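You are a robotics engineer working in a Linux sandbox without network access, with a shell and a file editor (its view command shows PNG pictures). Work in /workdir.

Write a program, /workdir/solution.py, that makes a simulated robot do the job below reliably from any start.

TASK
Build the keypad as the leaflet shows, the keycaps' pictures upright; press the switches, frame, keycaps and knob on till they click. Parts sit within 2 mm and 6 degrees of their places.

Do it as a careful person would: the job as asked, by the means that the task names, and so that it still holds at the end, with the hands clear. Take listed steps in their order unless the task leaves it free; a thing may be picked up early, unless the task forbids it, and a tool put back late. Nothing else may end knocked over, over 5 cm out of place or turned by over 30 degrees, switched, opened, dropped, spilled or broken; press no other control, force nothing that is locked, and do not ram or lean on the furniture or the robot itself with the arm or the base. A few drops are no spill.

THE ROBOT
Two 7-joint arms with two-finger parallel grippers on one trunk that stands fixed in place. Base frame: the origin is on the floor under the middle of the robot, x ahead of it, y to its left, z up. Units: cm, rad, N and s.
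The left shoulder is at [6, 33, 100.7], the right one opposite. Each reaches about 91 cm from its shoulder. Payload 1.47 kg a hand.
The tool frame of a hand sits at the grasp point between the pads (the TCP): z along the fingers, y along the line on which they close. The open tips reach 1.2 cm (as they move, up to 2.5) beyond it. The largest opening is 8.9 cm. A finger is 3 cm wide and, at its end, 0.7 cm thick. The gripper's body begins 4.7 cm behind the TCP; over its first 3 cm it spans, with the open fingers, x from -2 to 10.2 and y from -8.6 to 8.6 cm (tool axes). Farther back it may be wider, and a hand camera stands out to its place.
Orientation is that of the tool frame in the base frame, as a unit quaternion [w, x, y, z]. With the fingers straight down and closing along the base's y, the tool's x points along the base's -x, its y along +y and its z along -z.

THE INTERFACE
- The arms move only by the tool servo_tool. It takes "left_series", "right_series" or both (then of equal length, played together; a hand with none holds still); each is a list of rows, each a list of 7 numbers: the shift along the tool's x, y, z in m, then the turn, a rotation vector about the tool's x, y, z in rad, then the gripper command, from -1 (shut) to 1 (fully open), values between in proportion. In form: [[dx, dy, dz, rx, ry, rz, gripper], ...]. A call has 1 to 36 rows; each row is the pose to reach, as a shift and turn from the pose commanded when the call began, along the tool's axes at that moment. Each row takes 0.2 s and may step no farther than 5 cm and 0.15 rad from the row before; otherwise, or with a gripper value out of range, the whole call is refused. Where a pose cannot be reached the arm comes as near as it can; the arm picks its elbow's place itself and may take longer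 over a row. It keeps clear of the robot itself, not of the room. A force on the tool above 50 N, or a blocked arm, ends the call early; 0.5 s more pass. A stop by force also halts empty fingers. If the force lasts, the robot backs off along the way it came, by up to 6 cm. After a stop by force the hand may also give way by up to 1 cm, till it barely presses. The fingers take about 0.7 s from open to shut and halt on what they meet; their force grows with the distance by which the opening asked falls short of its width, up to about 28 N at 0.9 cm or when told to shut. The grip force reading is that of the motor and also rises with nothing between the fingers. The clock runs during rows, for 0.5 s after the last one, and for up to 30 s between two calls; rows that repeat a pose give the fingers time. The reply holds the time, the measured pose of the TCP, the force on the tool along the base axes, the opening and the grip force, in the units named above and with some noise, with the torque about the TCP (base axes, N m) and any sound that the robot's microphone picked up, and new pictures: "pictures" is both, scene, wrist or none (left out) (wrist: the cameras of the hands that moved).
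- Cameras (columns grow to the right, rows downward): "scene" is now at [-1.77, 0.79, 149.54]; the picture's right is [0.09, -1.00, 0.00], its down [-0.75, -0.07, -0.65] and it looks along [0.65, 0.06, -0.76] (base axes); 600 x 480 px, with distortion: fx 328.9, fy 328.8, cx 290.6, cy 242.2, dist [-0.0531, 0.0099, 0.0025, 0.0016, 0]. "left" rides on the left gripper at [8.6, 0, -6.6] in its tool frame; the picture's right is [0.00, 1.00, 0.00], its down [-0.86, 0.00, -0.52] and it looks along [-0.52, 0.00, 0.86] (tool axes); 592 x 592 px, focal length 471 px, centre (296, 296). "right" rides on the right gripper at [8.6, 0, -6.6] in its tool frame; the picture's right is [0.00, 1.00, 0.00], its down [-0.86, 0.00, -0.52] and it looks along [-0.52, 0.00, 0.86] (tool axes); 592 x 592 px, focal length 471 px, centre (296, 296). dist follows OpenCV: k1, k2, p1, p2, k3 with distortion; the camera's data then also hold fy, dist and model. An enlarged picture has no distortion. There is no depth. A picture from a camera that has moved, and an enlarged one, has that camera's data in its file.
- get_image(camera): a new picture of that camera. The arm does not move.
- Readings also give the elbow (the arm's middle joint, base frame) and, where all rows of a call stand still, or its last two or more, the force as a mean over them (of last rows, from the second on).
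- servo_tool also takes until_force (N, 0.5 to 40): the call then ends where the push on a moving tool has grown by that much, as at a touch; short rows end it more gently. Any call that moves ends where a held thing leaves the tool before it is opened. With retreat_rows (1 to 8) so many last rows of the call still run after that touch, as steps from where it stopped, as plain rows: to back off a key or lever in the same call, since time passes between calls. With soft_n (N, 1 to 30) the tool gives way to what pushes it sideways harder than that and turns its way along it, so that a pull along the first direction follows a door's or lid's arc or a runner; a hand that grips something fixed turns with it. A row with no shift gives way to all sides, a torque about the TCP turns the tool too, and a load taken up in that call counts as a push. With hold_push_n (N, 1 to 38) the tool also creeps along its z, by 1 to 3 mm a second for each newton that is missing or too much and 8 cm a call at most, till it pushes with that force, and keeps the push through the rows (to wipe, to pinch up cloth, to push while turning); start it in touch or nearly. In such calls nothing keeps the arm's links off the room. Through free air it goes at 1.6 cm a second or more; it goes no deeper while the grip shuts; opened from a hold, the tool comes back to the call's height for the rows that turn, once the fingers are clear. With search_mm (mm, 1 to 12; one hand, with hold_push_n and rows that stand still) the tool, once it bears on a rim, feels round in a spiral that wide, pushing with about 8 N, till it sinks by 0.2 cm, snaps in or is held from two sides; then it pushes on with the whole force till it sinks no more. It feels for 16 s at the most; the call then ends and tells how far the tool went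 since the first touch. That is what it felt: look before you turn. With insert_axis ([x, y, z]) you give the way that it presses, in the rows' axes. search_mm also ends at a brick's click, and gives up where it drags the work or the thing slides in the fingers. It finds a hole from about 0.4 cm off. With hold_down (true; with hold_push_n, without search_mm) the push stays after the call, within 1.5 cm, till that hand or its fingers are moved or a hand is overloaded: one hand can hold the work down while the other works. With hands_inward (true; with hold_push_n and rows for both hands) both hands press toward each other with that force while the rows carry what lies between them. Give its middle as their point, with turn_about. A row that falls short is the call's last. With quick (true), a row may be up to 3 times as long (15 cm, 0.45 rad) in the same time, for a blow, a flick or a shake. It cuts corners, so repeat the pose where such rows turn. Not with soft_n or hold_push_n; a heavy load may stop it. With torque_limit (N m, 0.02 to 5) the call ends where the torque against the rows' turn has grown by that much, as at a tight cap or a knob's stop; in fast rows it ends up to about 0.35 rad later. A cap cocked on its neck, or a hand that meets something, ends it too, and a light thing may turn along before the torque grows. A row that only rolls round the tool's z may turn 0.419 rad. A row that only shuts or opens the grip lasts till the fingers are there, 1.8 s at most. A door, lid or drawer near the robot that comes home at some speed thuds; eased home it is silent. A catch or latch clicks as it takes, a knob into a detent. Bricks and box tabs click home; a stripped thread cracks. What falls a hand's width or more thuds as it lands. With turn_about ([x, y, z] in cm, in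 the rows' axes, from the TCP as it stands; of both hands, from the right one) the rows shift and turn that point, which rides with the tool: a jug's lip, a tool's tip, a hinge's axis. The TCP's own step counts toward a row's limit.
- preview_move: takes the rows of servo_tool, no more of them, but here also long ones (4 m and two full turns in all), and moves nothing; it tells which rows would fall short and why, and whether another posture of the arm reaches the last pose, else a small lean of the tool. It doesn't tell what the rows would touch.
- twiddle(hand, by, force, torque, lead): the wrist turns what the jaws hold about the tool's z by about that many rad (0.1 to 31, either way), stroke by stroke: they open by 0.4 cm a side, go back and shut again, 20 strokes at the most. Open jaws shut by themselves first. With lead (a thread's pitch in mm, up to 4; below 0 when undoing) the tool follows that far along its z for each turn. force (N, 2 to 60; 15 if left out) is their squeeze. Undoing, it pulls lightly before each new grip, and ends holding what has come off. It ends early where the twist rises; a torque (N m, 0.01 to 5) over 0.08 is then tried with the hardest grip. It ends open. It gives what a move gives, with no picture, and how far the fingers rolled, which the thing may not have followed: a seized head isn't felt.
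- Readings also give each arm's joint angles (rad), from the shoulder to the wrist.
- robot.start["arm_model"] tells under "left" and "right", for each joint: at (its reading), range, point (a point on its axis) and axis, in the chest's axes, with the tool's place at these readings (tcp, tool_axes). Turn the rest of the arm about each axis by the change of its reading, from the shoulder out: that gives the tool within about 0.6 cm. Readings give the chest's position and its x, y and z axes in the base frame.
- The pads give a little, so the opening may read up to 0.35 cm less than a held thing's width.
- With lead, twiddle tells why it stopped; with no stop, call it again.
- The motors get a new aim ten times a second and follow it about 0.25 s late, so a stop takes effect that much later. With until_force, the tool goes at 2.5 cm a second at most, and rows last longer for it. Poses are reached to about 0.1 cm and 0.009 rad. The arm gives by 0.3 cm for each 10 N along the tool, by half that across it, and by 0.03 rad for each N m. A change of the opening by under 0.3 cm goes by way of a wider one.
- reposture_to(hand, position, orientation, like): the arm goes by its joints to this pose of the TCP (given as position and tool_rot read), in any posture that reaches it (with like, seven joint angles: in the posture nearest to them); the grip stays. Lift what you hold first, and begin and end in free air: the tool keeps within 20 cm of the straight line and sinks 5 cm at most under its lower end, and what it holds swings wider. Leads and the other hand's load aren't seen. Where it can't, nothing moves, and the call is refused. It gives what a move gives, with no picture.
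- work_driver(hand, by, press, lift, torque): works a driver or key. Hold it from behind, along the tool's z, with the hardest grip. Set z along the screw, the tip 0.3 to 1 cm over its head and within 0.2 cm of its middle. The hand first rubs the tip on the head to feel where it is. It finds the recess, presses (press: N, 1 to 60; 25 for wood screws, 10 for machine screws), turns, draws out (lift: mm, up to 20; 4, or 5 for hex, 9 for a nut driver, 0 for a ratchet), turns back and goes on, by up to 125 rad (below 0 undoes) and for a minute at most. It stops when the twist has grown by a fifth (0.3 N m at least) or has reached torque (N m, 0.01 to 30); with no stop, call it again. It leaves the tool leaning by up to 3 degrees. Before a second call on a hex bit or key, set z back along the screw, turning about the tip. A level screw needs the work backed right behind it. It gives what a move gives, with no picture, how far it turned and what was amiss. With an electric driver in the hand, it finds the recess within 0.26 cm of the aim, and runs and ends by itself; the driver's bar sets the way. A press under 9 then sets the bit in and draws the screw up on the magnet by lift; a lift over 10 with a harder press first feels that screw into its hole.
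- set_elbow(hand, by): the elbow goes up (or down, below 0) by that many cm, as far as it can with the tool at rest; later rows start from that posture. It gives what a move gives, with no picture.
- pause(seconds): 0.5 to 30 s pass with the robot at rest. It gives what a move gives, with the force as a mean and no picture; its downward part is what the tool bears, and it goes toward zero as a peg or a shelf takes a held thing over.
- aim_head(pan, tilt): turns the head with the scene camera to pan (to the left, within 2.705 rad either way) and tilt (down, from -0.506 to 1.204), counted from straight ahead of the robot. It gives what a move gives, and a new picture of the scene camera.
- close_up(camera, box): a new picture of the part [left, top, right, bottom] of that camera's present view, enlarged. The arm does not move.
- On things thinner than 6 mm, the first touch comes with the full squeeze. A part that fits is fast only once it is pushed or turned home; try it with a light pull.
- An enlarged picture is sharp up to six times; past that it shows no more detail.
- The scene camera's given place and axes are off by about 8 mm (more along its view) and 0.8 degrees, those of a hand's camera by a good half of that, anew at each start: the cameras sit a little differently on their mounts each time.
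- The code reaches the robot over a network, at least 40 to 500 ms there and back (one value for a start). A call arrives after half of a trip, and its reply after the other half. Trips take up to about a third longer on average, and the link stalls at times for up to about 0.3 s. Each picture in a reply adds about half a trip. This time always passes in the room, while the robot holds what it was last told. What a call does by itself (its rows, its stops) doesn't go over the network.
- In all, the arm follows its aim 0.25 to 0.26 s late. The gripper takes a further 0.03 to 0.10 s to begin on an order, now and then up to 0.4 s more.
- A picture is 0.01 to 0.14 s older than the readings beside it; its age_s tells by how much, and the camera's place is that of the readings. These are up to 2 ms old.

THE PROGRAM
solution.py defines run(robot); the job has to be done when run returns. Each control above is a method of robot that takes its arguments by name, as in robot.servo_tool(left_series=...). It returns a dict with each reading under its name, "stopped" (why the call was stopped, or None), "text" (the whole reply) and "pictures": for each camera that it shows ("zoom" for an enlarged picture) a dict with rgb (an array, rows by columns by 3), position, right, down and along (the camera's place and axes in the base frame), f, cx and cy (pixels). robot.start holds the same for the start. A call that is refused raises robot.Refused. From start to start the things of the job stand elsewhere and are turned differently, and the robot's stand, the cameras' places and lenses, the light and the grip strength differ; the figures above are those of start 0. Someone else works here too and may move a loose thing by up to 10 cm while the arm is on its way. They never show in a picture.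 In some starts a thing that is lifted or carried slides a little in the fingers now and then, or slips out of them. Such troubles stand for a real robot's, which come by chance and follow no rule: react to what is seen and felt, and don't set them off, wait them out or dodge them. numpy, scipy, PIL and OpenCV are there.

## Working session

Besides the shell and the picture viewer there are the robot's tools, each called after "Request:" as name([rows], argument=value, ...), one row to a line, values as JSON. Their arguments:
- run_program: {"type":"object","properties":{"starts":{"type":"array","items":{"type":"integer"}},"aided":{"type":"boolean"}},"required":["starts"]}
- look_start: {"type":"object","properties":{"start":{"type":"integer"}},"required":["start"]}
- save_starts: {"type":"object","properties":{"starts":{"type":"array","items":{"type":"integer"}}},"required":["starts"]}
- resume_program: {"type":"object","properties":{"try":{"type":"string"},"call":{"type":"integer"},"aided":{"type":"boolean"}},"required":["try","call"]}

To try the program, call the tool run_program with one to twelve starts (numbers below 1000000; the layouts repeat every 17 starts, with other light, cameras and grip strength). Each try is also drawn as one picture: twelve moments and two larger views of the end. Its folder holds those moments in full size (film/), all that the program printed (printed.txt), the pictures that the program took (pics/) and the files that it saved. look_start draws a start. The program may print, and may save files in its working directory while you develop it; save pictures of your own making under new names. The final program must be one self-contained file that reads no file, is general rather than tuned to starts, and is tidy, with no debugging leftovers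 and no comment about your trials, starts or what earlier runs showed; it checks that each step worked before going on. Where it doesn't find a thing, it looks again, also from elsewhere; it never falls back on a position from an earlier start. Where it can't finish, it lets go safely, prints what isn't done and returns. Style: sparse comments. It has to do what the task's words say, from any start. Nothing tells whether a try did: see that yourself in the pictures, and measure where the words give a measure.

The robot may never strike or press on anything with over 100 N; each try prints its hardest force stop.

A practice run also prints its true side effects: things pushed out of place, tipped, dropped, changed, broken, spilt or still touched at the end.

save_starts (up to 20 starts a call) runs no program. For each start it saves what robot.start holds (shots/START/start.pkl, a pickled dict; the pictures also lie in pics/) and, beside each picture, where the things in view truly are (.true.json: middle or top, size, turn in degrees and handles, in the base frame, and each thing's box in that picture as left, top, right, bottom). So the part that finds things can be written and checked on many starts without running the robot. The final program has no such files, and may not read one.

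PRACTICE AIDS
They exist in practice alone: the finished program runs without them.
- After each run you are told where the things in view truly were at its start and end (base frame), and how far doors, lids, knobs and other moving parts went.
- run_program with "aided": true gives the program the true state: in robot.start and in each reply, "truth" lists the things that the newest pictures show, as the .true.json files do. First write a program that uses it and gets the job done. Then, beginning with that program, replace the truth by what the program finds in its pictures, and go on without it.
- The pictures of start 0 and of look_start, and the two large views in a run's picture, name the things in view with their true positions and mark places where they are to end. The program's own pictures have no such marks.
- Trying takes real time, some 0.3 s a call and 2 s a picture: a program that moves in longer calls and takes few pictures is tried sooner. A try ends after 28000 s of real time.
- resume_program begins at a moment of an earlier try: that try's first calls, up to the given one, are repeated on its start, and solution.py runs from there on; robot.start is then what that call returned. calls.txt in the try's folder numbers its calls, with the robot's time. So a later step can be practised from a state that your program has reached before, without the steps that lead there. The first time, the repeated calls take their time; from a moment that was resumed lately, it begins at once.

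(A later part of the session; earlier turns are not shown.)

```bash
cd /workdir; cat src/d_hand.py src/e_parts.py
```

```text
# ---------------------------------------------------------------- hands

DOWN = np.diag([-1.0, 1.0, -1.0, 1.0])
ARM, WRIST_BACK, WRIST_SIDE = 64.9, 24.7, 7.6


def tool_pose(p, yaw, lean=0.0):
    """Fingers down, the camera looking along yaw; a positive lean swings the fingers that way too."""
    return flat(*p, yaw) @ pose(rv=(0, -lean, 0)) @ DOWN


def split(T):
    """The tool's orientation as a swing from straight down and a yaw."""
    axis = np.cross(-UP, T[:3, 2])
    swing = axis / max(norm(axis), 1e-9) * np.arccos(np.clip(-T[2, 2], -1, 1))
    return swing, yaw_of(pose(rv=-swing) @ T @ DOWN)


def apart(A, B):
    return norm(A[:3, 3] - B[:3, 3]) + 8 * norm(rotvec(inv(A) @ B))


def raised(T, height):
    return shift(z=height) @ T


def glide(start, end, step, laps=0):
    """Poses along a straight line, with gentle first and last steps."""
    (swing0, yaw0), (swing1, yaw1) = split(start), split(end)
    turn, way = wrap(yaw1 - yaw0) + 2 * np.pi * laps, end[:3, 3] - start[:3, 3]
    n = int(np.ceil(max(norm(way) / step, (abs(turn) + norm(swing1 - swing0)) / 0.14, 1e-6)))
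    marks = np.cumsum([0.5] + [1.0] * (n - 1) + [0.5]) / n if n > 2 else np.arange(1, n + 1) / n
    return [pose(start[:3, 3] + s * way, swing0 + s * (swing1 - swing0)) @ flat(0, 0, 0, yaw0 + s * turn) @ DOWN
            for s in marks]


class Arm:
    """The kinematics of one arm. Its tuck is the angle by which the elbow is swung in from straight up."""

    def __init__(self, start, name):
        model, chest = start["arm_model"][name], np.array(start["chest position"])
        self.side = 1 if name == "left" else -1
        self.zero, self.points = np.array(model["at"]), np.array(model["point"]) + chest
        self.axes = np.array(model["axis"]) / norm(model["axis"], 1)[:, None]
        self.end = pose(model["tcp"] + chest, Rotation.from_matrix(np.transpose(model["tool_axes"])).as_rotvec())
        self.shoulder, self.limits = self.points[0], (np.array(model["range"]) + (0.08, -0.08)).T
        self.tucks = (-0.1, 0.95) if name == "left" else (0.4, 1.4)

    def forward(self, q):
        """The tool's pose, its Jacobian and the tuck."""
        M, points, axes = np.eye(4), [], []
        for p, a, R in zip(self.points, self.axes, Rotation.from_rotvec(self.axes * (q - self.zero)[:, None]).as_matrix()):
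            points.append(apply(M, p))
            axes.append(M[:3, :3] @ a)
            M = M @ np.r_[np.c_[R, p - R @ p], [[0, 0, 0, 1]]]
        T, elbow, line = M @ self.end, points[3] - self.shoulder, points[5] - self.shoulder
        across = np.cross(UP, line)
        tuck = np.arctan2(-self.side * elbow @ across, elbow @ np.cross(line / norm(line), across))
        return T, np.vstack([np.cross(axes, T[:3, 3] - np.array(points)).T, np.transpose(axes)]), tuck

    def follow(self, q, T, tuck=None, rounds=2):
        """The joints at T by the least change from q, as the robot finds them, or with the given tuck."""
        for _ in range(rounds):
            now, J, angle = self.forward(q)
            error = np.r_[T[:3, 3] - now[:3, 3], rotvec(T @ inv(now))]
            if tuck is not None:
                slope = [(self.forward(q + d)[2] - angle) / 1e-3 for d in np.eye(7) * 1e-3]
                J, error = np.vstack([J, slope]), np.r_[error, tuck - angle]
            change = J.T @ np.linalg.solve(J @ J.T + 1e-3 * np.eye(len(J)), error)
            q = q + change / max(1, norm(change) / 0.4)
        return q

    def posture(self, T, tuck):
        """The joints at T with the elbow up and forward."""
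        q = np.array([-self.side * self.bearing(T[:3, 3]), 0.6, 0, 1.6, 0, 1.0, 0])
        q[6] = wrap(self.side * (split(T)[1] - self.bearing(T[:3, 3])) - np.pi)
        q = self.follow(q, T, tuck, 9)
        if q[1] < 0:
            q[:3] = wrap(q[0] + np.pi), -q[1], wrap(q[2] + np.pi)
        q[6] = wrap(q[6])
        return q

    def bearing(self, p):
        return float(np.arctan2(p[1] - self.shoulder[1], p[0] - self.shoulder[0]))

    def roll(self, T):
        """About the angle of the last joint at T."""
        return (self.side * (split(T)[1] - self.bearing(T[:3, 3])) + 0.4) % (2 * np.pi) - 2.8

    def wound_up(self, T):
        return abs(self.roll(T) - 0.1) > 2.8

    def slack(self, T):
        """How many cm of reach are to spare at T; below 0 it is out of reach."""
        v = T[:3, 3] - WRIST_BACK * T[:3, 2] - self.shoulder
        along = v @ T[:3, 2]
        stretch = np.hypot(along, norm(v - along * T[:3, 2]) - WRIST_SIDE)
        return min(ARM - stretch, stretch - 26)

    def within_reach(self, T, slack):
        for _ in range(80):
            if self.slack(T) >= slack:
                break
            far = norm((T[:3, 3] - self.shoulder)[:2]) > 45
            T = shift(*heading(self.bearing(T[:3, 3])) * (-0.5 if far else 0.5)) @ T
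        return T


class Hand(Arm):
    def __init__(self, robot, name):
        super().__init__(robot.start, name)
        self.robot, self.name, self.mount = robot, name, MOUNT
        self.rest = tool_pose((56, 38, 102), 0.9) if name == "left" else tool_pose((50, -29, 106), -0.3)
        self.lens = robot.start["pictures"][name]
        self.read(robot.start)
        self.aim, self.opening = self.tool, self.width
        self.clicks, self.parked, self.calibrated = 0, False, False

    def read(self, reply):
        w, x, y, z = reply[self.name + "_tool_rot"]
        self.tool = pose(reply[self.name + "_position"], Rotation.from_quat([x, y, z, w]).as_rotvec())
        self.width = reply[self.name + "_grip_width"]
        self.force = np.array(reply[self.name + "_ft_force"], float)
        self.joints = np.array(reply[self.name + "_joint angles"], float)
        self.stopped = reply.get("stopped")

    @property
    def gripping(self):
        return self.width > self.opening + 0.12

    def reposture(self, goal):
        """Goes to these joint angles in short stages, none of which lets the tool sink."""
        start, goal = self.joints, np.clip(goal, *self.limits)
        floor = min(self.tool[2, 3], self.forward(goal)[0][2, 3])
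        stages = int(np.abs(goal - start)[:6].max() / 0.6) + 1
        for k in range(1, stages + 1):
            q = start + (goal - start) * k / stages
            T = self.forward(q)[0]
            q = np.clip(self.follow(q, raised(T, max(0, floor - T[2, 3])), rounds=4), *self.limits)
            T = self.forward(q)[0]
            x, y, z, w = map(float, Rotation.from_matrix(T[:3, :3]).as_quat())
            self.read(self.robot.reposture_to(hand=self.name, position=T[:3, 3].tolist(), orientation=[w, x, y, z],
                                              like=q.tolist()))
            self.aim = self.tool
            if self.stopped:
                raise Trouble(f"the {self.name} arm is blocked ({self.stopped})")

    def set_tuck(self, tuck):
        """Swings the elbow toward this tuck, as far as the joints allow with the tool at rest."""
        now = self.forward(self.joints)[2]
        for share in (1, 0.75, 0.5, 0.25):
            q = self.follow(self.joints, self.aim, now + share * (tuck - now), 6)
            if np.abs(q - np.clip(q, *self.limits)).max() < 0.03:
                return self.reposture(q)

    def unfold(self, T):
        """Goes from any posture to T with the elbow forward; an elbow behind the shoulder comes over the inner side."""
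        goal = self.posture(T, self.tucks[0] + 0.1)
        if self.joints[1] < 0 and self.side < 0:
            turn = min(self.joints[0], goal[0])
            self.reposture(np.array([turn, 0, 0.6 - turn, 2.0, 0, 1.3, (self.joints[6] + goal[6]) / 2]))
        self.reposture(goal)

    def send(self, poses, **options):
        steps = [inv(self.aim) @ T for T in poses]
        grip = float(np.clip(self.opening / 4.44 - 1, -1, 1))
        rows = [[*map(float, S[:3, 3] / 100), *map(float, rotvec(S)), grip] for S in steps]
        reply = self.robot.servo_tool(**{self.name + "_series": rows}, **options)
        self.read(reply)
        self.clicks += any(word in str(reply.get("heard")) for word in ("snap", "click"))
        miss = inv(poses[-1]) @ self.tool
        arrived = not self.stopped and norm(miss[:3, 3]) < 0.6 and norm(rotvec(miss)) < 0.04
        if not arrived or "hold_push_n" in options:
            self.aim = self.tool
        else:
            # The joints land with some scatter, so the reading corrects the aim only in part.
            self.aim = poses[-1] @ pose(0.45 * miss[:3, 3], 0.45 * rotvec(miss))
        return arrived

    def play(self, poses, **options):
        """Goes through the poses; False if it was stopped or fell short."""
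        poses = poses + [poses[-1]] * 2
        while poses:
            n = 1
            while n < min(36, len(poses)) and norm(rotvec(inv(self.aim) @ poses[n])) < 2.9:
                n += 1
            if not self.send(poses[:n], **options) and (self.stopped or n == len(poses)):
                return False
            poses = poses[n:]
        return True

    def move(self, *targets, step=4.0, **options):
        return self.play(sum((glide(a, b, step) for a, b in zip((self.aim,) + targets, targets)), []), **options)

    def go(self, *targets, **options):
        if not self.move(*targets, **options) and (self.stopped or not self.move(targets[-1], **options)):
            raise Trouble(f"the {self.name} hand did not arrive ({self.stopped})")

    def pass_by(self, *targets):
        """Like go, but leaves out the targets at which the hand is already."""
        stops = [self.aim]
        for T in targets:
            if apart(T, stops[-1]) > 0.25:
                stops.append(T)
        if len(stops) > 1:
            self.go(*stops[1:])

    def route(self, T, step):
        """Poses on the way to T that keep the wrist off its stop, and the tucks that they would bring."""
        routes, laps = [], 0
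        for _ in range(2):
            poses, q, tucks = glide(self.aim, T, step, laps), self.joints, []
            for P in poses:
                q = self.follow(q, P)
                tucks.append(self.forward(q)[2])
            routes.append((abs(q[6]), poses, tucks))
            if abs(q[6]) < 2.9:
                break
            laps = -self.side * np.sign(q[6])
        return min(routes, key=lambda r: r[0])[1:]

    def travel(self, T, step=4.0, steer=None):
        """Goes to T through free air with the elbow in, away from the room; steer may change the way there."""
        if apart(T, self.aim) < 0.25:
            return
        poses, tucks = self.route(T, step)
        change = max(self.tucks[0] - min(tucks), min(0, self.tucks[1] - max(tucks)))
        if abs(change) > 0.05:
            if steer:
                self.move(raised(self.aim, 0.5 + 3 * min(0.6, abs(change))), step=1.5)
            self.set_tuck(tucks[0] + change + 0.08 * np.sign(change))
            poses, tucks = self.route(T, step)
            if min(tucks) < self.tucks[0] - 0.2 and not steer:
                return self.unfold(T)
        if not self.play(steer([self.aim] + poses) if steer else poses):
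            raise Trouble(f"the {self.name} hand did not get through ({self.stopped})")

    def settle(self, T, points, tolerance, height=0.08, tries=14):
        """Repeats a small move till the given points of the tool frame are sideways within the tolerance."""
        for k in range(tries):
            error = apply(self.tool, points) - apply(T, points)
            if norm(error[:, :2], 1).max() < tolerance * (1 + 0.06 * k) and abs(error[:, 2].mean()) < height:
                return True
            self.go(T)
        return False

    def open_to(self, width, rows=2):
        self.opening = width
        aim = self.aim
        self.send([aim] * rows)
        if not self.stopped:
            self.aim = aim

    def look(self, points=None):
        """A picture, enlarged so as to hold the given points."""
        if points is not None:
            q, full = apply(inv(self.tool @ self.mount), points), len(self.lens["rgb"])
            uv = np.clip([self.lens["cx"], self.lens["cy"]] + self.lens["f"] * q[:, :2] / np.maximum(q[:, 2:], 1), 0, full)
            size = int(np.clip(np.ptp(uv, axis=0).max() + 8, full / 6 + 1, full))
            if size < 0.9 * full:
                left, top = (int(c) for c in np.clip((uv.min(0) + uv.max(0) - size) / 2, 0, full - size))
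                reply = self.robot.close_up(camera=self.name, box=[left, top, left + size, top + size])
                return View(reply["pictures"]["zoom"], self.tool, self.width, self)
        return View(self.robot.get_image(camera=self.name)["pictures"][self.name], self.tool, self.width, self)


# ---------------------------------------------------------------- parts

TABLE, RACK = 72.0, 73.8


class Part:
    """A part of the keypad; at is its pose as last seen, and it looks the same after a turn by period.

    face holds points of its top that have its tint. grip is where the fingertips take it (x, z) and its width there.
    If it misses its seat, it rests higher by lip. It is let go at the height release or, with none, pressed home."""

    def __init__(self, name, shape, size, period, face, tint, grip=None, seat=None, lip=None, release=None, force=8):
        self.name, self.shape, self.size, self.period = name, shape, size, period
        self.long, self.tint = size[0] > 5, np.array(tint)
        xs = np.linspace(-5.5, 4, 9) if self.long else np.array([-1, 0, 1]) * face[0]
        self.face = np.array([(x, s * face[0], face[1]) for x in xs for s in (-1, 1)])
        self.grip, self.seat, self.lip, self.release, self.force = grip, seat, lip, release, force
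        self.freedoms = PLANAR if period else (TX, TY)
        self.at, self.last, self.placed, self.tries = None, None, False, 0
        self.tilt, self.form, self.forms = 0, self, [self]

    @property
    def level(self):
        """Whether it lies flat on the table or on the rack."""
        return self.at[2, 2] > 0.9975 and min(abs(self.at[2, 3] - z) for z in (TABLE, RACK)) < 0.1

    @property
    def racked(self):
        return self.level and self.at[2, 3] > TABLE + 1

    @property
    def upright(self):
        return self.level and not self.form.tilt

    def tipping(self, shape, waist, *tilts):
        """Adds the forms in which it can lie, with its top tipped toward +x and its widest part over the origin."""
        for tilt in tilts:
            form, T = copy.copy(self), pose(rv=(0, np.radians(tilt), 0)) @ shift(z=-waist)
            T = shift(z=-apply(T, shape.points)[:, 2].min()) @ T
            form.tilt, form.shape = tilt, shape.moved(T)
            form.face = apply(T, [(x, y, self.size[2] * 0.45) for x in (-0.4, 0, 0.4) for y in (-0.4, 0.4)])
            if tilt < 180 or self.period:
                form.period, form.freedoms = 2 * np.pi if tilt < 180 else np.pi / 2, PLANAR
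            self.forms.append(form)
        return self

    def lose(self):
        self.at, self.last, self.placed = None, self.at, False

    def take_on(self, part):
        """Makes the fitted part a piece of this one."""
        self.shape = self.shape.plus(part.shape.moved(shift(*part.seat)))
        self.size = tuple(np.maximum(self.size, part.size + part.seat[2] * UP))
        self.grip = (0, 0.4, self.size[1])
        if part.long:
            self.period = max(self.period, part.period)
        if part.name == "frame":
            self.face, self.tint = part.face + part.seat, part.tint

    def gap(self, P):
        """How far points of the part's frame are from its outline."""
        return norm(np.maximum(0, np.abs(P[..., :2]) - np.divide(self.size[:2], 2)), -1)

    def corners(self, T, margin=0.0):
        length, width, height = self.size
        return apply(T, list(itertools.product((-length / 2 - margin, length / 2 + margin),
                                               (-width / 2 - margin, width / 2 + margin), (0, height))))

    def likeness(self, tint):
        # Brass is light or dark with the angle of the light.
        slack = (0.2, 0.04, 0.04) + np.abs(self.tint[[2, 1, 2]]) * (0.7, 0.3, 0.3)
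        return np.exp(-0.5 * ((np.maximum(0, np.abs(tint - self.tint) - slack) / (0.3, 0.1, 0.12)) ** 2).sum(-1))

    def refit(self, T, views, reach=0.3):
        """The pose fitted to the views, and how well edges and colour agree."""
        T, agree = fit(self.shape, T, views, self.freedoms, reach)
        return T, agree * self.credit(T, views)

    def credit(self, T, views):
        """How much of the part the best of the views shows at T, and in how right a colour."""
        shown = [(view.sees(apply(T, self.shape.points)).mean(), view.tint(apply(T, self.face))) for view in views]
        return max([min(1, share + 0.25) * self.likeness(tint) for share, tint in shown if tint is not None] + [0.0])

    def nearest(self, T, yaw):
        """Of the poses that look like T, the one that is turned most nearly to yaw."""
        turn = wrap(yaw - yaw_of(T))
        return T @ flat(0, 0, 0, round(turn / self.period) * self.period if self.period else turn)


def make_parts():
    """The parts in the leaflet's order."""
    half, whole, switch, knob = np.pi, 2 * np.pi, switch_shape(), knob_shape()
    parts = [
        Part("case", case_shape(), (15.11, 5.2, RIM), half, (2.08, RIM), (0.37, 0, 0)),
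        Part("pad", slab(12.76, 2.54, 0.2), (12.76, 2.54, 0.2), half, (0.5, 0.2), (-0.56, -0.02, -0.05),
             (0, -0.12, 2.54), (0, 0, 0.51), 1.8, RIM + 0.2),
        Part("board", board_shape(), (12.87, 2.6, 2.2), whole, (0.9, 0.14), (-0.1, -0.42, 0.2),
             (SHAFT - 0.6, 0.22, 1.21), (0, 0, 0.71), 1.0, 1.35),
        Part("plate", plate_shape(), (13.67, 3.61, 0.26), whole, (1.25, 0.26), (0.2, 0.17, 0.52),
             (0, -0.12, 3.61), (0, 0, 1.45), 1.45, RIM + 0.2)]
    parts += [Part("switch", switch, (1.565, 1.565, 1.61), half / 2, (0.58, 1.03), (-0.68, 0, -0.03),
                   (0.7, 0.6, 1.565), (x, 0, 1.2), 0.51, force=18).tipping(switch, 0.77, 78, 90, 135) for x in KEYS]
    parts.append(Part("frame", frame_shape(), (15.26, 5.39, 0.9), half, (2.0, 0.9), (0.15, 0.11, 0.18),
                      (0, 0.25, 5.39), (0, 0, 1.44), 0.28))
    parts += [Part(icon, cap_shape(icon), (1.85, 1.85, CAP_TOP), whole, (0.63, CAP_TOP), CAP_TINTS[icon],
                   (0.7, 0.15, 1.85), (x, 0, 2.38), 0.43).tipping(cap_shape(), 0.3, 105, 180) for icon, x in zip(ICONS, KEYS)]
    return parts + [Part("knob", knob, (2.1, 2.1, 1.75), 0, (0.55, 1.75), (-0.05, 0.22, 0.6),
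                         (0.3, 0.9, 2.1), (SHAFT, 0, 1.9), 1.0).tipping(knob, 0.87, 90, 180)]
```

```bash
cd /workdir; cat src/e_find.py src/x_dev.py src/a_geom.py
```

```text
# ---------------------------------------------------------------- finding things

ICON_MATCH = 0.74


def peaks(score, count, radius, floor=0.0):
    """The highest separate maxima, as (row, column)."""
    score, found = score.astype(np.float32), []
    while len(found) < count and score.max() > floor:
        row, column = np.unravel_index(score.argmax(), score.shape)
        found.append((row, column))
        cv2.circle(score, (int(column), int(row)), int(radius), float(floor), -1)
    return found


def search(part, view, centre, span, count=2):
    """Likely poses of the part standing level within span of the centre, from the directions of edges."""
    shape, top, cell = part.shape, part.face[0, 2], 0.2 if part.long else 0.05
    n, half = 2 * int(span / cell) + 1, int((1.3 if part.long else 2.5) * shape.radius / cell)
    xs = (np.arange(n + 2 * half) - n // 2 - half) * cell
    image, valid = view.rectify(shift(*centre + top * UP), xs, xs)
    smooth = cv2.GaussianBlur(image, (0, 0), 0.5 if part.long else 1.0)
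    gx, gy = (cv2.Sobel(smooth, cv2.CV_32F, a, 1 - a) / 8 for a in (1, 0))
    xx, yy, xy = (gx * gx).sum(2), (gy * gy).sum(2), (gx * gy).sum(2)
    c, s = (cv2.GaussianBlur(m / (xx + yy + 0.001) * valid, (0, 0), 0.7) for m in (yy - xx, -2 * xy))
    maps = [(c * np.cos(a) + s * np.sin(a)).astype(np.float32) for a in np.arange(16) * np.pi / 8]
    colour = (part.likeness(tints(image - view.grey)) * valid).astype(np.float32) if part.long else None

    def shifted(layers, P):
        total = np.zeros((n, n), np.float32)
        for layer, (x, y) in zip(layers, np.clip(np.rint((P - centre)[:, :2] / cell).astype(int) + half, 0, 2 * half)):
            total += layer[y:y + n, x:x + n]
        return total / len(P)

    best, turn = np.zeros((n, n), np.float32), np.zeros((n, n))
    for yaw in np.arange(0, max(part.period, 0.01), 0.05 if part.long else 0.1):
        T = flat(*centre, yaw)
        weights = np.cumsum(shape.weights * ~hidden(shape.points, apply(inv(T), view.cam[:3, 3]), shape.solids))
        k = np.searchsorted(weights, np.linspace(0.005, 0.995, 100) * weights[-1])
        P, Q = (view.onto(apply(T, shape.points[k] + d * shape.tangents[k]), centre[2] + top) for d in (0, 0.01))
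        score = shifted([maps[a] for a in np.rint(np.arctan2(*(Q - P).T[1::-1]) * 16 / np.pi).astype(int) % 16], P)
        if part.long:
            score *= shifted(itertools.repeat(colour), apply(T, part.face))
        turn[score > best], best = yaw, np.maximum(best, score)
    return [flat(*centre + (xs[c + half], xs[r + half], 0), turn[r, c]) for r, c in peaks(best, count, 0.8 / cell, 0.1)]


def find(part, view, centre, span):
    """The best match of the part in the view, standing level within span of the centre: its pose and a score."""
    if part.name in ICONS and not part.tilt:
        icon, T, score = read_icon(view, centre, span)
        return (part.refit(T, [view], 0.15)[0], score) if icon == part.name and score > ICON_MATCH else (None, 0.0)
    flips = (0, np.pi) if part.period > 4 else (0,)
    found = [part.refit(T @ flat(0, 0, 0, flip), [view]) for T in search(part, view, centre, span) for flip in flips]
    return max(found + [(None, 0.0)], key=lambda f: f[1])


def tumble(form, T, views):
    """Like refit, for a part that may lean on something; it takes views from several sides."""
    level = form.refit(T, views, 0.2)
    if level[1] > 0.8:
        return level
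    turns, middle = (RX, RY, RZ) if form.period else (RX, RY), shift(z=form.face[0, 2] / 2)
    for freedoms, reach in (((TX, TY, TZ), 0.8), (turns + (TX, TY, TZ), 0.3), ((TX, TY, TZ) + turns, 0.2)) * 2:
        T, agree = fit(form.shape, T, views, freedoms, reach, pivot=T @ middle)
    score = agree * form.credit(T, views)
    return (T, score) if score > level[1] + 0.1 and T[2, 2] > 0.8 else level


def perch(part, T, views, others):
    """Like tumble for a long part, which may have landed across other things."""
    def refine(S, stages):
        for freedoms, reach in stages:
            S, agree = fit(part.shape, S, views, freedoms, reach, others)
        return S, agree * part.credit(S, views)

    rough = ((TZ, TY, TX), 1.0), ((RY, RZ, TZ, TY, TX), 0.6)
    fine = ((RX, TZ, TY, TX, RY, RZ), 0.5), ((TX, RY, RZ, TY, TZ, RX), 0.3)
    starts = [T @ flat(0, 0, 0, flip) @ pose(rv=(0, pitch, 0))
              for flip in ((0, np.pi) if part.period > 4 else (0,)) for pitch in (-0.14, 0, 0.14)]
    T, score = max((refine(S, rough + fine) for S in starts), key=lambda f: f[1])
    for z in (TABLE, RACK):
        if T[2, 2] > 0.998 and abs(T[2, 3] - z) + 6 * abs(T[2, 0]) < 0.25:
            return part.refit(flat(*T[:2, 3], z, yaw_of(T)), views)
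    return T, score


def surroundings(place):
    return place + np.array(list(itertools.product((-2, 2), (-2, 2), (0, 1.8))))


def recognise(kinds, views, place):
    """The small part that lies near the place, upright or not: its kind, form, pose and score."""
    patch = place + np.array([(x, y, 0.9) for x in np.linspace(-1, 1, 9) for y in np.linspace(-1, 1, 9)])
    colours = np.vstack([tints(view.sample(view.project(patch)[0], view.log) - view.grey) for view in views])
    best = (-np.inf, None, None, None, 0.0)
    for part in kinds:
        for form in part.forms if (part.likeness(colours) > 0.5).mean() > 0.12 else ():
            starts = [T for T, _ in (find(form, view, place, 1.2) for view in views) if T is not None]
            if starts:
                T, score = max((form.refit(T, views, 0.2) for T in starts), key=lambda f: f[1])
                if len(views) > 1:
                    T, score = tumble(form, T, views)
                # Of two forms that both fit, the one that explains more edges is right.
                edges = sum(Edges(form.shape, T, view, 0.05).weight.sum() for view in views)
                best = max(best, ((score - 0.4) * edges ** 0.5, part, form, T, score), key=lambda b: b[0])
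                if score > 0.85 and part.period:
                    break
    return best[1:]


@functools.cache
def icon_template(icon, yaw, cell):
    image, fine = np.zeros((2 * int(0.66 / cell) * 4 + 4,) * 2, np.float32), cell / 4
    turn = flat(0, 0, 0, yaw)[:2, :2]
    cv2.fillPoly(image, [np.rint(np.array(c) @ turn.T / 100 / fine + len(image) / 2 - 0.5).astype(np.int32) for c in ICONS[icon]], 1)
    return cv2.GaussianBlur(cv2.resize(image, None, fx=0.25, fy=0.25, interpolation=cv2.INTER_AREA), (0, 0), 0.7)


def read_icon(view, centre, span):
    """The keycap picture that fits best near the centre: its name, the cap's pose and the correlation."""
    cell = 0.04
    xs = np.arange(-span - 0.7, span + 0.7, cell)
    image = view.rectify(shift(*centre + CAP_TOP * UP), xs, xs)[0]
    white = np.exp(image - view.grey).min(2).astype(np.float32)
    found = []
    for icon, yaw in itertools.product(ICONS, np.arange(60) * np.pi / 30):
        template = icon_template(icon, yaw, cell)
        _, score, _, (column, row) = cv2.minMaxLoc(cv2.matchTemplate(white, template, cv2.TM_CCOEFF_NORMED))
        half = len(template) // 2
        found.append((icon, flat(*centre + (xs[column + half], xs[row + half], 0), yaw), score))
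    return max(found, key=lambda f: f[2])


def wooden(tint):
    return (tint[..., 1] > 0.1) & (tint[..., 2] > 0.08) & (tint[..., 2] < 0.7)


def large(mask, cell):
    """The patches of the mask that are larger than any small part."""
    _, labels, stats, _ = cv2.connectedComponentsWithStats(mask.astype(np.uint8), connectivity=4)
    return mask & (stats[labels, cv2.CC_STAT_AREA] * cell ** 2 > 10)


def standouts(view, outlines, thorough=False):
    """Small things that stand out from the table, outside the outlines: (place, score)."""
    cell, span = 0.2, 52
    origin, xs = np.r_[view.tool[:2, 3] - span, TABLE + 0.8], np.arange(0, 2 * span, cell)
    image, valid = view.rectify(shift(*origin), xs, xs)
    image = np.where(valid[..., None], image - view.grey, 0)
    ground = cv2.medianBlur(np.clip(image * 100 + 128, 0, 255).astype(np.uint8), 31).astype(np.float32) / 100 - 1.28
    odd = np.minimum(1, norm(tints(image - ground) / (0.55, 0.3, 0.3), 2)).astype(np.float32)
    if not thorough:
        odd[large(wooden(tints(image)), cell)] = 0
    for corners in outlines:
        cv2.fillConvexPoly(odd, cv2.convexHull(np.rint((view.onto(corners, origin[2]) - origin)[:, :2] / cell).astype(np.int32)), 0)
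    radius = np.hypot(*np.mgrid[-14:15, -14:15]) * cell
    disc, ring = radius < 0.9, (radius > 1.8) & (radius < 2.7)
    score = cv2.filter2D(odd, -1, disc / disc.sum() - ring / ring.sum())
    score *= np.exp(-0.5 * ((tints(ground) / (0.6, 0.2, 0.2)) ** 2).sum(2))
    score *= cv2.erode(valid.astype(np.uint8), disc.astype(np.uint8))
    score = cv2.GaussianBlur(score, (0, 0), 1.5)
    return [(np.r_[origin[:2] + (xs[c], xs[r]), TABLE], score[r, c])
            for r, c in peaks(score, 25, 2 / cell, 0.3 if thorough else 0.42)]


def strip_evidence(view, T):
    """Above 0 where the view shows the case's brass strip on the -y side of T, below 0 where it speaks against that."""
    total, eye = 0.0, apply(inv(T), view.cam[:3, 3])
    for side in (-1, 1):
        if side * eye[1] - 2.6 > 0.3 * eye[2]:
            tones = [view.tint(apply(T, [(x, 2.6 * side, 0.8) for x in xs]))
                     for xs in (np.linspace(-4, 4, 9), (-6.5, -6, -5.5), (5.5, 6, 6.5))]
            if all(t is not None for t in tones) and max(tones[1][2], tones[2][2]) < 0.15:
                total -= side * (tones[0][2] - (tones[1][2] + tones[2][2]) / 2 - 0.15)
    return total


class Bench:
    """A map of the table: where fixed things stand, and how far the parts were spread."""
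    CELL, SIZE = 0.25, 480

    def __init__(self, hub, views):
        self.origin = np.r_[hub[:2] - self.CELL * self.SIZE / 2, TABLE + 0.4]
        xs, seen, wood = np.arange(self.SIZE) * self.CELL, 0, 0
        for view in views:
            image, valid = view.rectify(shift(*self.origin), xs, xs)
            seen, wood = seen + valid, wood + (valid & wooden(tints(image - view.grey)))
        self.fixed = large(wood >= 0.4 * seen, self.CELL)

    def cells(self, P):
        return np.clip(np.rint((P - self.origin)[..., :2] / self.CELL), 0, self.SIZE - 1).astype(np.int32)

    def distances(self, blocked):
        """A function that tells how far points are from the blocked cells; it is below 0 inside them."""
        field = sum(s * self.CELL * cv2.distanceTransform(m.astype(np.uint8), cv2.DIST_L2, 5)
                    for s, m in ((1, ~blocked), (-1, blocked)))
        return lambda P: field[self.cells(P)[..., 1], self.cells(P)[..., 0]]

    def covered(self, outlines):
        mask = np.zeros(self.fixed.shape, np.uint8)
        for corners in outlines:
            cv2.fillConvexPoly(mask, cv2.convexHull(self.cells(corners)), 1)
        return mask > 0

    def room(self, outlines, spared=()):
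        return self.distances(self.fixed & ~self.covered(spared) | self.covered(outlines))

    def depth(self, points):
        return self.distances(~self.covered([points]))




import pickle, time, sys, os, traceback
np.set_printoptions(precision=2,suppress=True,linewidth=170)
LOG=[]; OUT=[]
def P(*a): OUT.append(' '.join(map(str,a)))
class Rec:
    def __init__(s,robot): s._r=robot; s.start=robot.start; s.Refused=robot.Refused; s.n=0; s.seen=[]; s.t=0
    def __getattr__(s,k):
        f=getattr(s._r,k)
        def g(**kw):
            try: r=f(**kw)
            except s.Refused as e: P('      # REFUSED',k,str(e)[:200]); raise
            s.n+=1; s.t=r.get('time_s',s.t)
            if r.get('truth'): s.seen=r['truth']
            q=dict(r)
            if q.get('pictures'): q['pictures']={c:{**p,'rgb':cv2.imencode('.jpg',p['rgb'],[1,97])[1]} for c,p in q['pictures'].items()}
            LOG.append((k,kw,q))
            ex=[l for l in r['text'].split('\n') if not l.startswith(('time_s','left_','right_','chest','head pan','left joints','right joints')) and "stops so far" not in l and "times; it has" not in l and 'as much as was asked' not in l]
            if kw.get('until_force',0)>4.5 or 'hold_push_n' in kw:
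                h='left' if 'left_series' in kw else 'right'; ex=[f"uf{kw.get('until_force')} z{r[h+'_position'][2]-72:.2f} F{r[h+'_ft_force']} M{r[h+'_ft_torque']} w{r[h+'_grip_width']}"]+[e[:150] for e in ex]
            if 'right_elbow' in r and r['right_elbow'][1]<-31: ex.append(f"ELBOW {r['right_elbow']}")
            if ex and k not in('get_image','close_up'): P('      #',s.n,k,' / '.join(ex)[:300])
            return r
        return g
def desc(T): return 'None' if T is None else f"{T[:3,3].round(2)}rv{np.degrees(rotvec(T)).round(1)}"
def short(a):
    if isinstance(a,Part): return a.name+(str(a.tilt) if a.tilt else '')
    if isinstance(a,Hand): return a.name[0].upper()
    if isinstance(a,Grasp): return f'G(w{a.width:.2f},l{a.lean:.2f})'
    if isinstance(a,np.ndarray): return desc(a) if a.shape==(4,4) else str(a.round(2)) if a.size<4 else '.'
    if isinstance(a,(tuple,list)): return '('+','.join(map(short,a))+')' if len(a)<5 else '.'
    if isinstance(a,(float,np.floating)): return f'{a:.3f}'
    if isinstance(a,(str,int,bool,type(None),np.bool_)): return str(a)
    return '.'
REC=[None]
def trace(owner,name,args=True,ind='  ',only=None):
    f=getattr(owner,name) if not isinstance(owner,dict) else owner[name]
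    def g(*a,**k):
        try: r=f(*a,**k)
        except Trouble as e: P(ind+name,REC[0].n,'TROUBLE',e); raise
        if only is None or sys._getframe(1).f_code.co_name in only: P(ind+name,REC[0].n,*([short(x) for x in a if short(x)!='.'] if args else []),'->',short(r))
        return r
    if isinstance(owner,dict): owner[name]=g
    else: setattr(owner,name,g)
def truth_near(T):
    ts=[t for t in REC[0].seen if t['name'] not in('parts rest','leaflet') and norm(np.subtract(t['centre'][:2],T[:2,3]))<7]
    out=[]
    for t in ts:
        c=apply(inv(T),t['centre']); out.append(f"{t['name'].split()[-1]}({c[0]:.1f},{c[1]:.1f},z{t['foot_top_z'][0]-72:.1f}-{t['foot_top_z'][1]-72:.1f},y{np.degrees(wrap(np.radians(t['yaw'])-yaw_of(T))):.0f},t{t['tilt']})")
    P('    truth',*out)
RUN=run
def run(robot):
    rec=REC[0]=Rec(robot); t0=time.process_time()
    for n in 'take lower feel rub sweep bed locate study grope examine set_camera confirm free_place'.split(): trace(Job,n)
    trace(Job,'line_up',False)
    trace(Hand,'settle',False,'    ')
    trace(globals(),'find',True,'    ',('spot_long','confirm')); trace(globals(),'recognise',False,'    '); trace(globals(),'perch',False,'    '); trace(Part,'refit',False,'    ',('confirm',))
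    f0=fit
    def fit2(shape,T,views,*a,**k):
        r=f0(shape,T,views,*a,**k)
        if sys._getframe(1).f_code.co_name in ('sight','see_keypad'): P('    fit',sys._getframe(1).f_code.co_name,desc(inv(T)@r[0]),round(r[1],2))
        return r
    globals()['fit']=fit2
    adv=Job.advance; sv=Job.survey
    def advance(job):
        part,step=job.next_step(); checkpoint(job,f'{step.__name__} {short(part.form)}')
        if 'HOOK' in globals(): HOOK(job,part,step)
        if len(job.parts)-1-len(job.loose)>=STOP_AT: raise Stuck('dev stop')
        adv(job)
        if step.__name__=='install' and job.case.at is not None and part not in job.loose and part.name in('plate','frame','knob'): truth_near(job.case.at)
    def survey(job):
        if RESUME: return restore(job,RESUME)
        sv(job); P('mount',desc(inv(MOUNT)@job.hand.mount))
        for p in job.parts: P('  ',short(p.form),desc(p.at))
    Job.advance,Job.survey=advance,survey
    if RESUME: rec.start={**robot.start,**pickle.load(open(RESUME,'rb'))['start']}
    try: globals().get('MAIN',RUN)(rec)
    except Exception: P(traceback.format_exc()[-1200:]); print(traceback.format_exc()[-160:])
    finally:
        pickle.dump(LOG,open('log.pkl','wb')); open('trace.txt','w').write('\n'.join(OUT)+'\n'); print('calls',rec.n,'cpu',round(time.process_time()-t0))
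def checkpoint(job,k):
    st={'parts':[(p.at,p.last,p.forms.index(p.form),p.tries) for p in job.parts],'built':[i for i,p in enumerate(job.parts) if i and p not in job.loose],'mounts':[(h.mount,h.calibrated,h.parked,h.opening) for h in job.hands],'hand':job.hands.index(job.hand),'site':job.site,'rack':job.rack,'hub':job.hub,
        'bench':(job.bench.origin,job.bench.fixed),'area':job.area,'start':{k:v for k,v in REC[0].start.items() if k in('arm_model','chest position','head pan, tilt','pictures')}}
    st['start']['pictures']={c:{**p,'rgb':np.zeros((len(p['rgb']),1),np.uint8)} for c,p in st['start']['pictures'].items()}
    pickle.dump(st,open(f'cp{REC[0].n+BASE[0]}.pkl','wb')); P('== cp',REC[0].n+BASE[0],'t',REC[0].t,k)
BASE=[0]
def restore(job,path):
    st=pickle.load(open(path,'rb')); BASE[0]=int(path.split('cp')[-1][:-4])
    for p,s in zip(job.parts,st['parts']): p.at,p.last,p.form,p.tries=s[0],s[1],p.forms[s[2]],s[3]
    for i in st['built']: p=job.parts[i]; job.loose.remove(p); job.case.take_on(p)
    for h,m in zip(job.hands,st['mounts']): h.mount,h.calibrated,h.parked,h.opening=m
    job.hand=job.hands[st['hand']]; job.site=st['site']; job.rack=st['rack']; job.hub=st['hub']
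    job.bench=Bench.__new__(Bench); job.bench.origin,job.bench.fixed=st['bench']; job.area=st['area']; job.mark_area()
"""Builds the keypad of the leaflet. Units: cm, rad, N. Poses are 4x4 matrices in the base frame."""
import copy
import functools
import itertools

import cv2
import numpy as np
from scipy.ndimage import gaussian_filter1d
from scipy.optimize import least_squares
from scipy.spatial.transform import Rotation

UP = np.array([0.0, 0.0, 1.0])


class Trouble(Exception):
    """A step did not work, and may be tried again."""


class Stuck(Exception):
    """The job cannot be finished."""


# ---------------------------------------------------------------- geometry

def pose(p=(0, 0, 0), rv=(0, 0, 0)):
    T = np.eye(4)
    T[:3, :3] = Rotation.from_rotvec(rv).as_matrix()
    T[:3, 3] = p
    return T


def flat(x, y, z, yaw=0.0):
    return pose((x, y, z), (0, 0, yaw))


def shift(x=0.0, y=0.0, z=0.0):
    return pose((x, y, z))


def inv(T):
    return np.linalg.inv(T)


def apply(T, P):
    return np.asarray(P, float) @ T[:3, :3].T + T[:3, 3]


def rotvec(T):
    return Rotation.from_matrix(T[:3, :3]).as_rotvec()


def yaw_of(T):
    return float(np.arctan2(T[1, 0], T[0, 0]))


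def wrap(a, period=2 * np.pi):
    return (a + period / 2) % period - period / 2


def heading(a):
    return np.array([np.cos(a), np.sin(a), 0.0])


def norm(v, axis=None):
    return np.linalg.norm(v, axis=axis)
```

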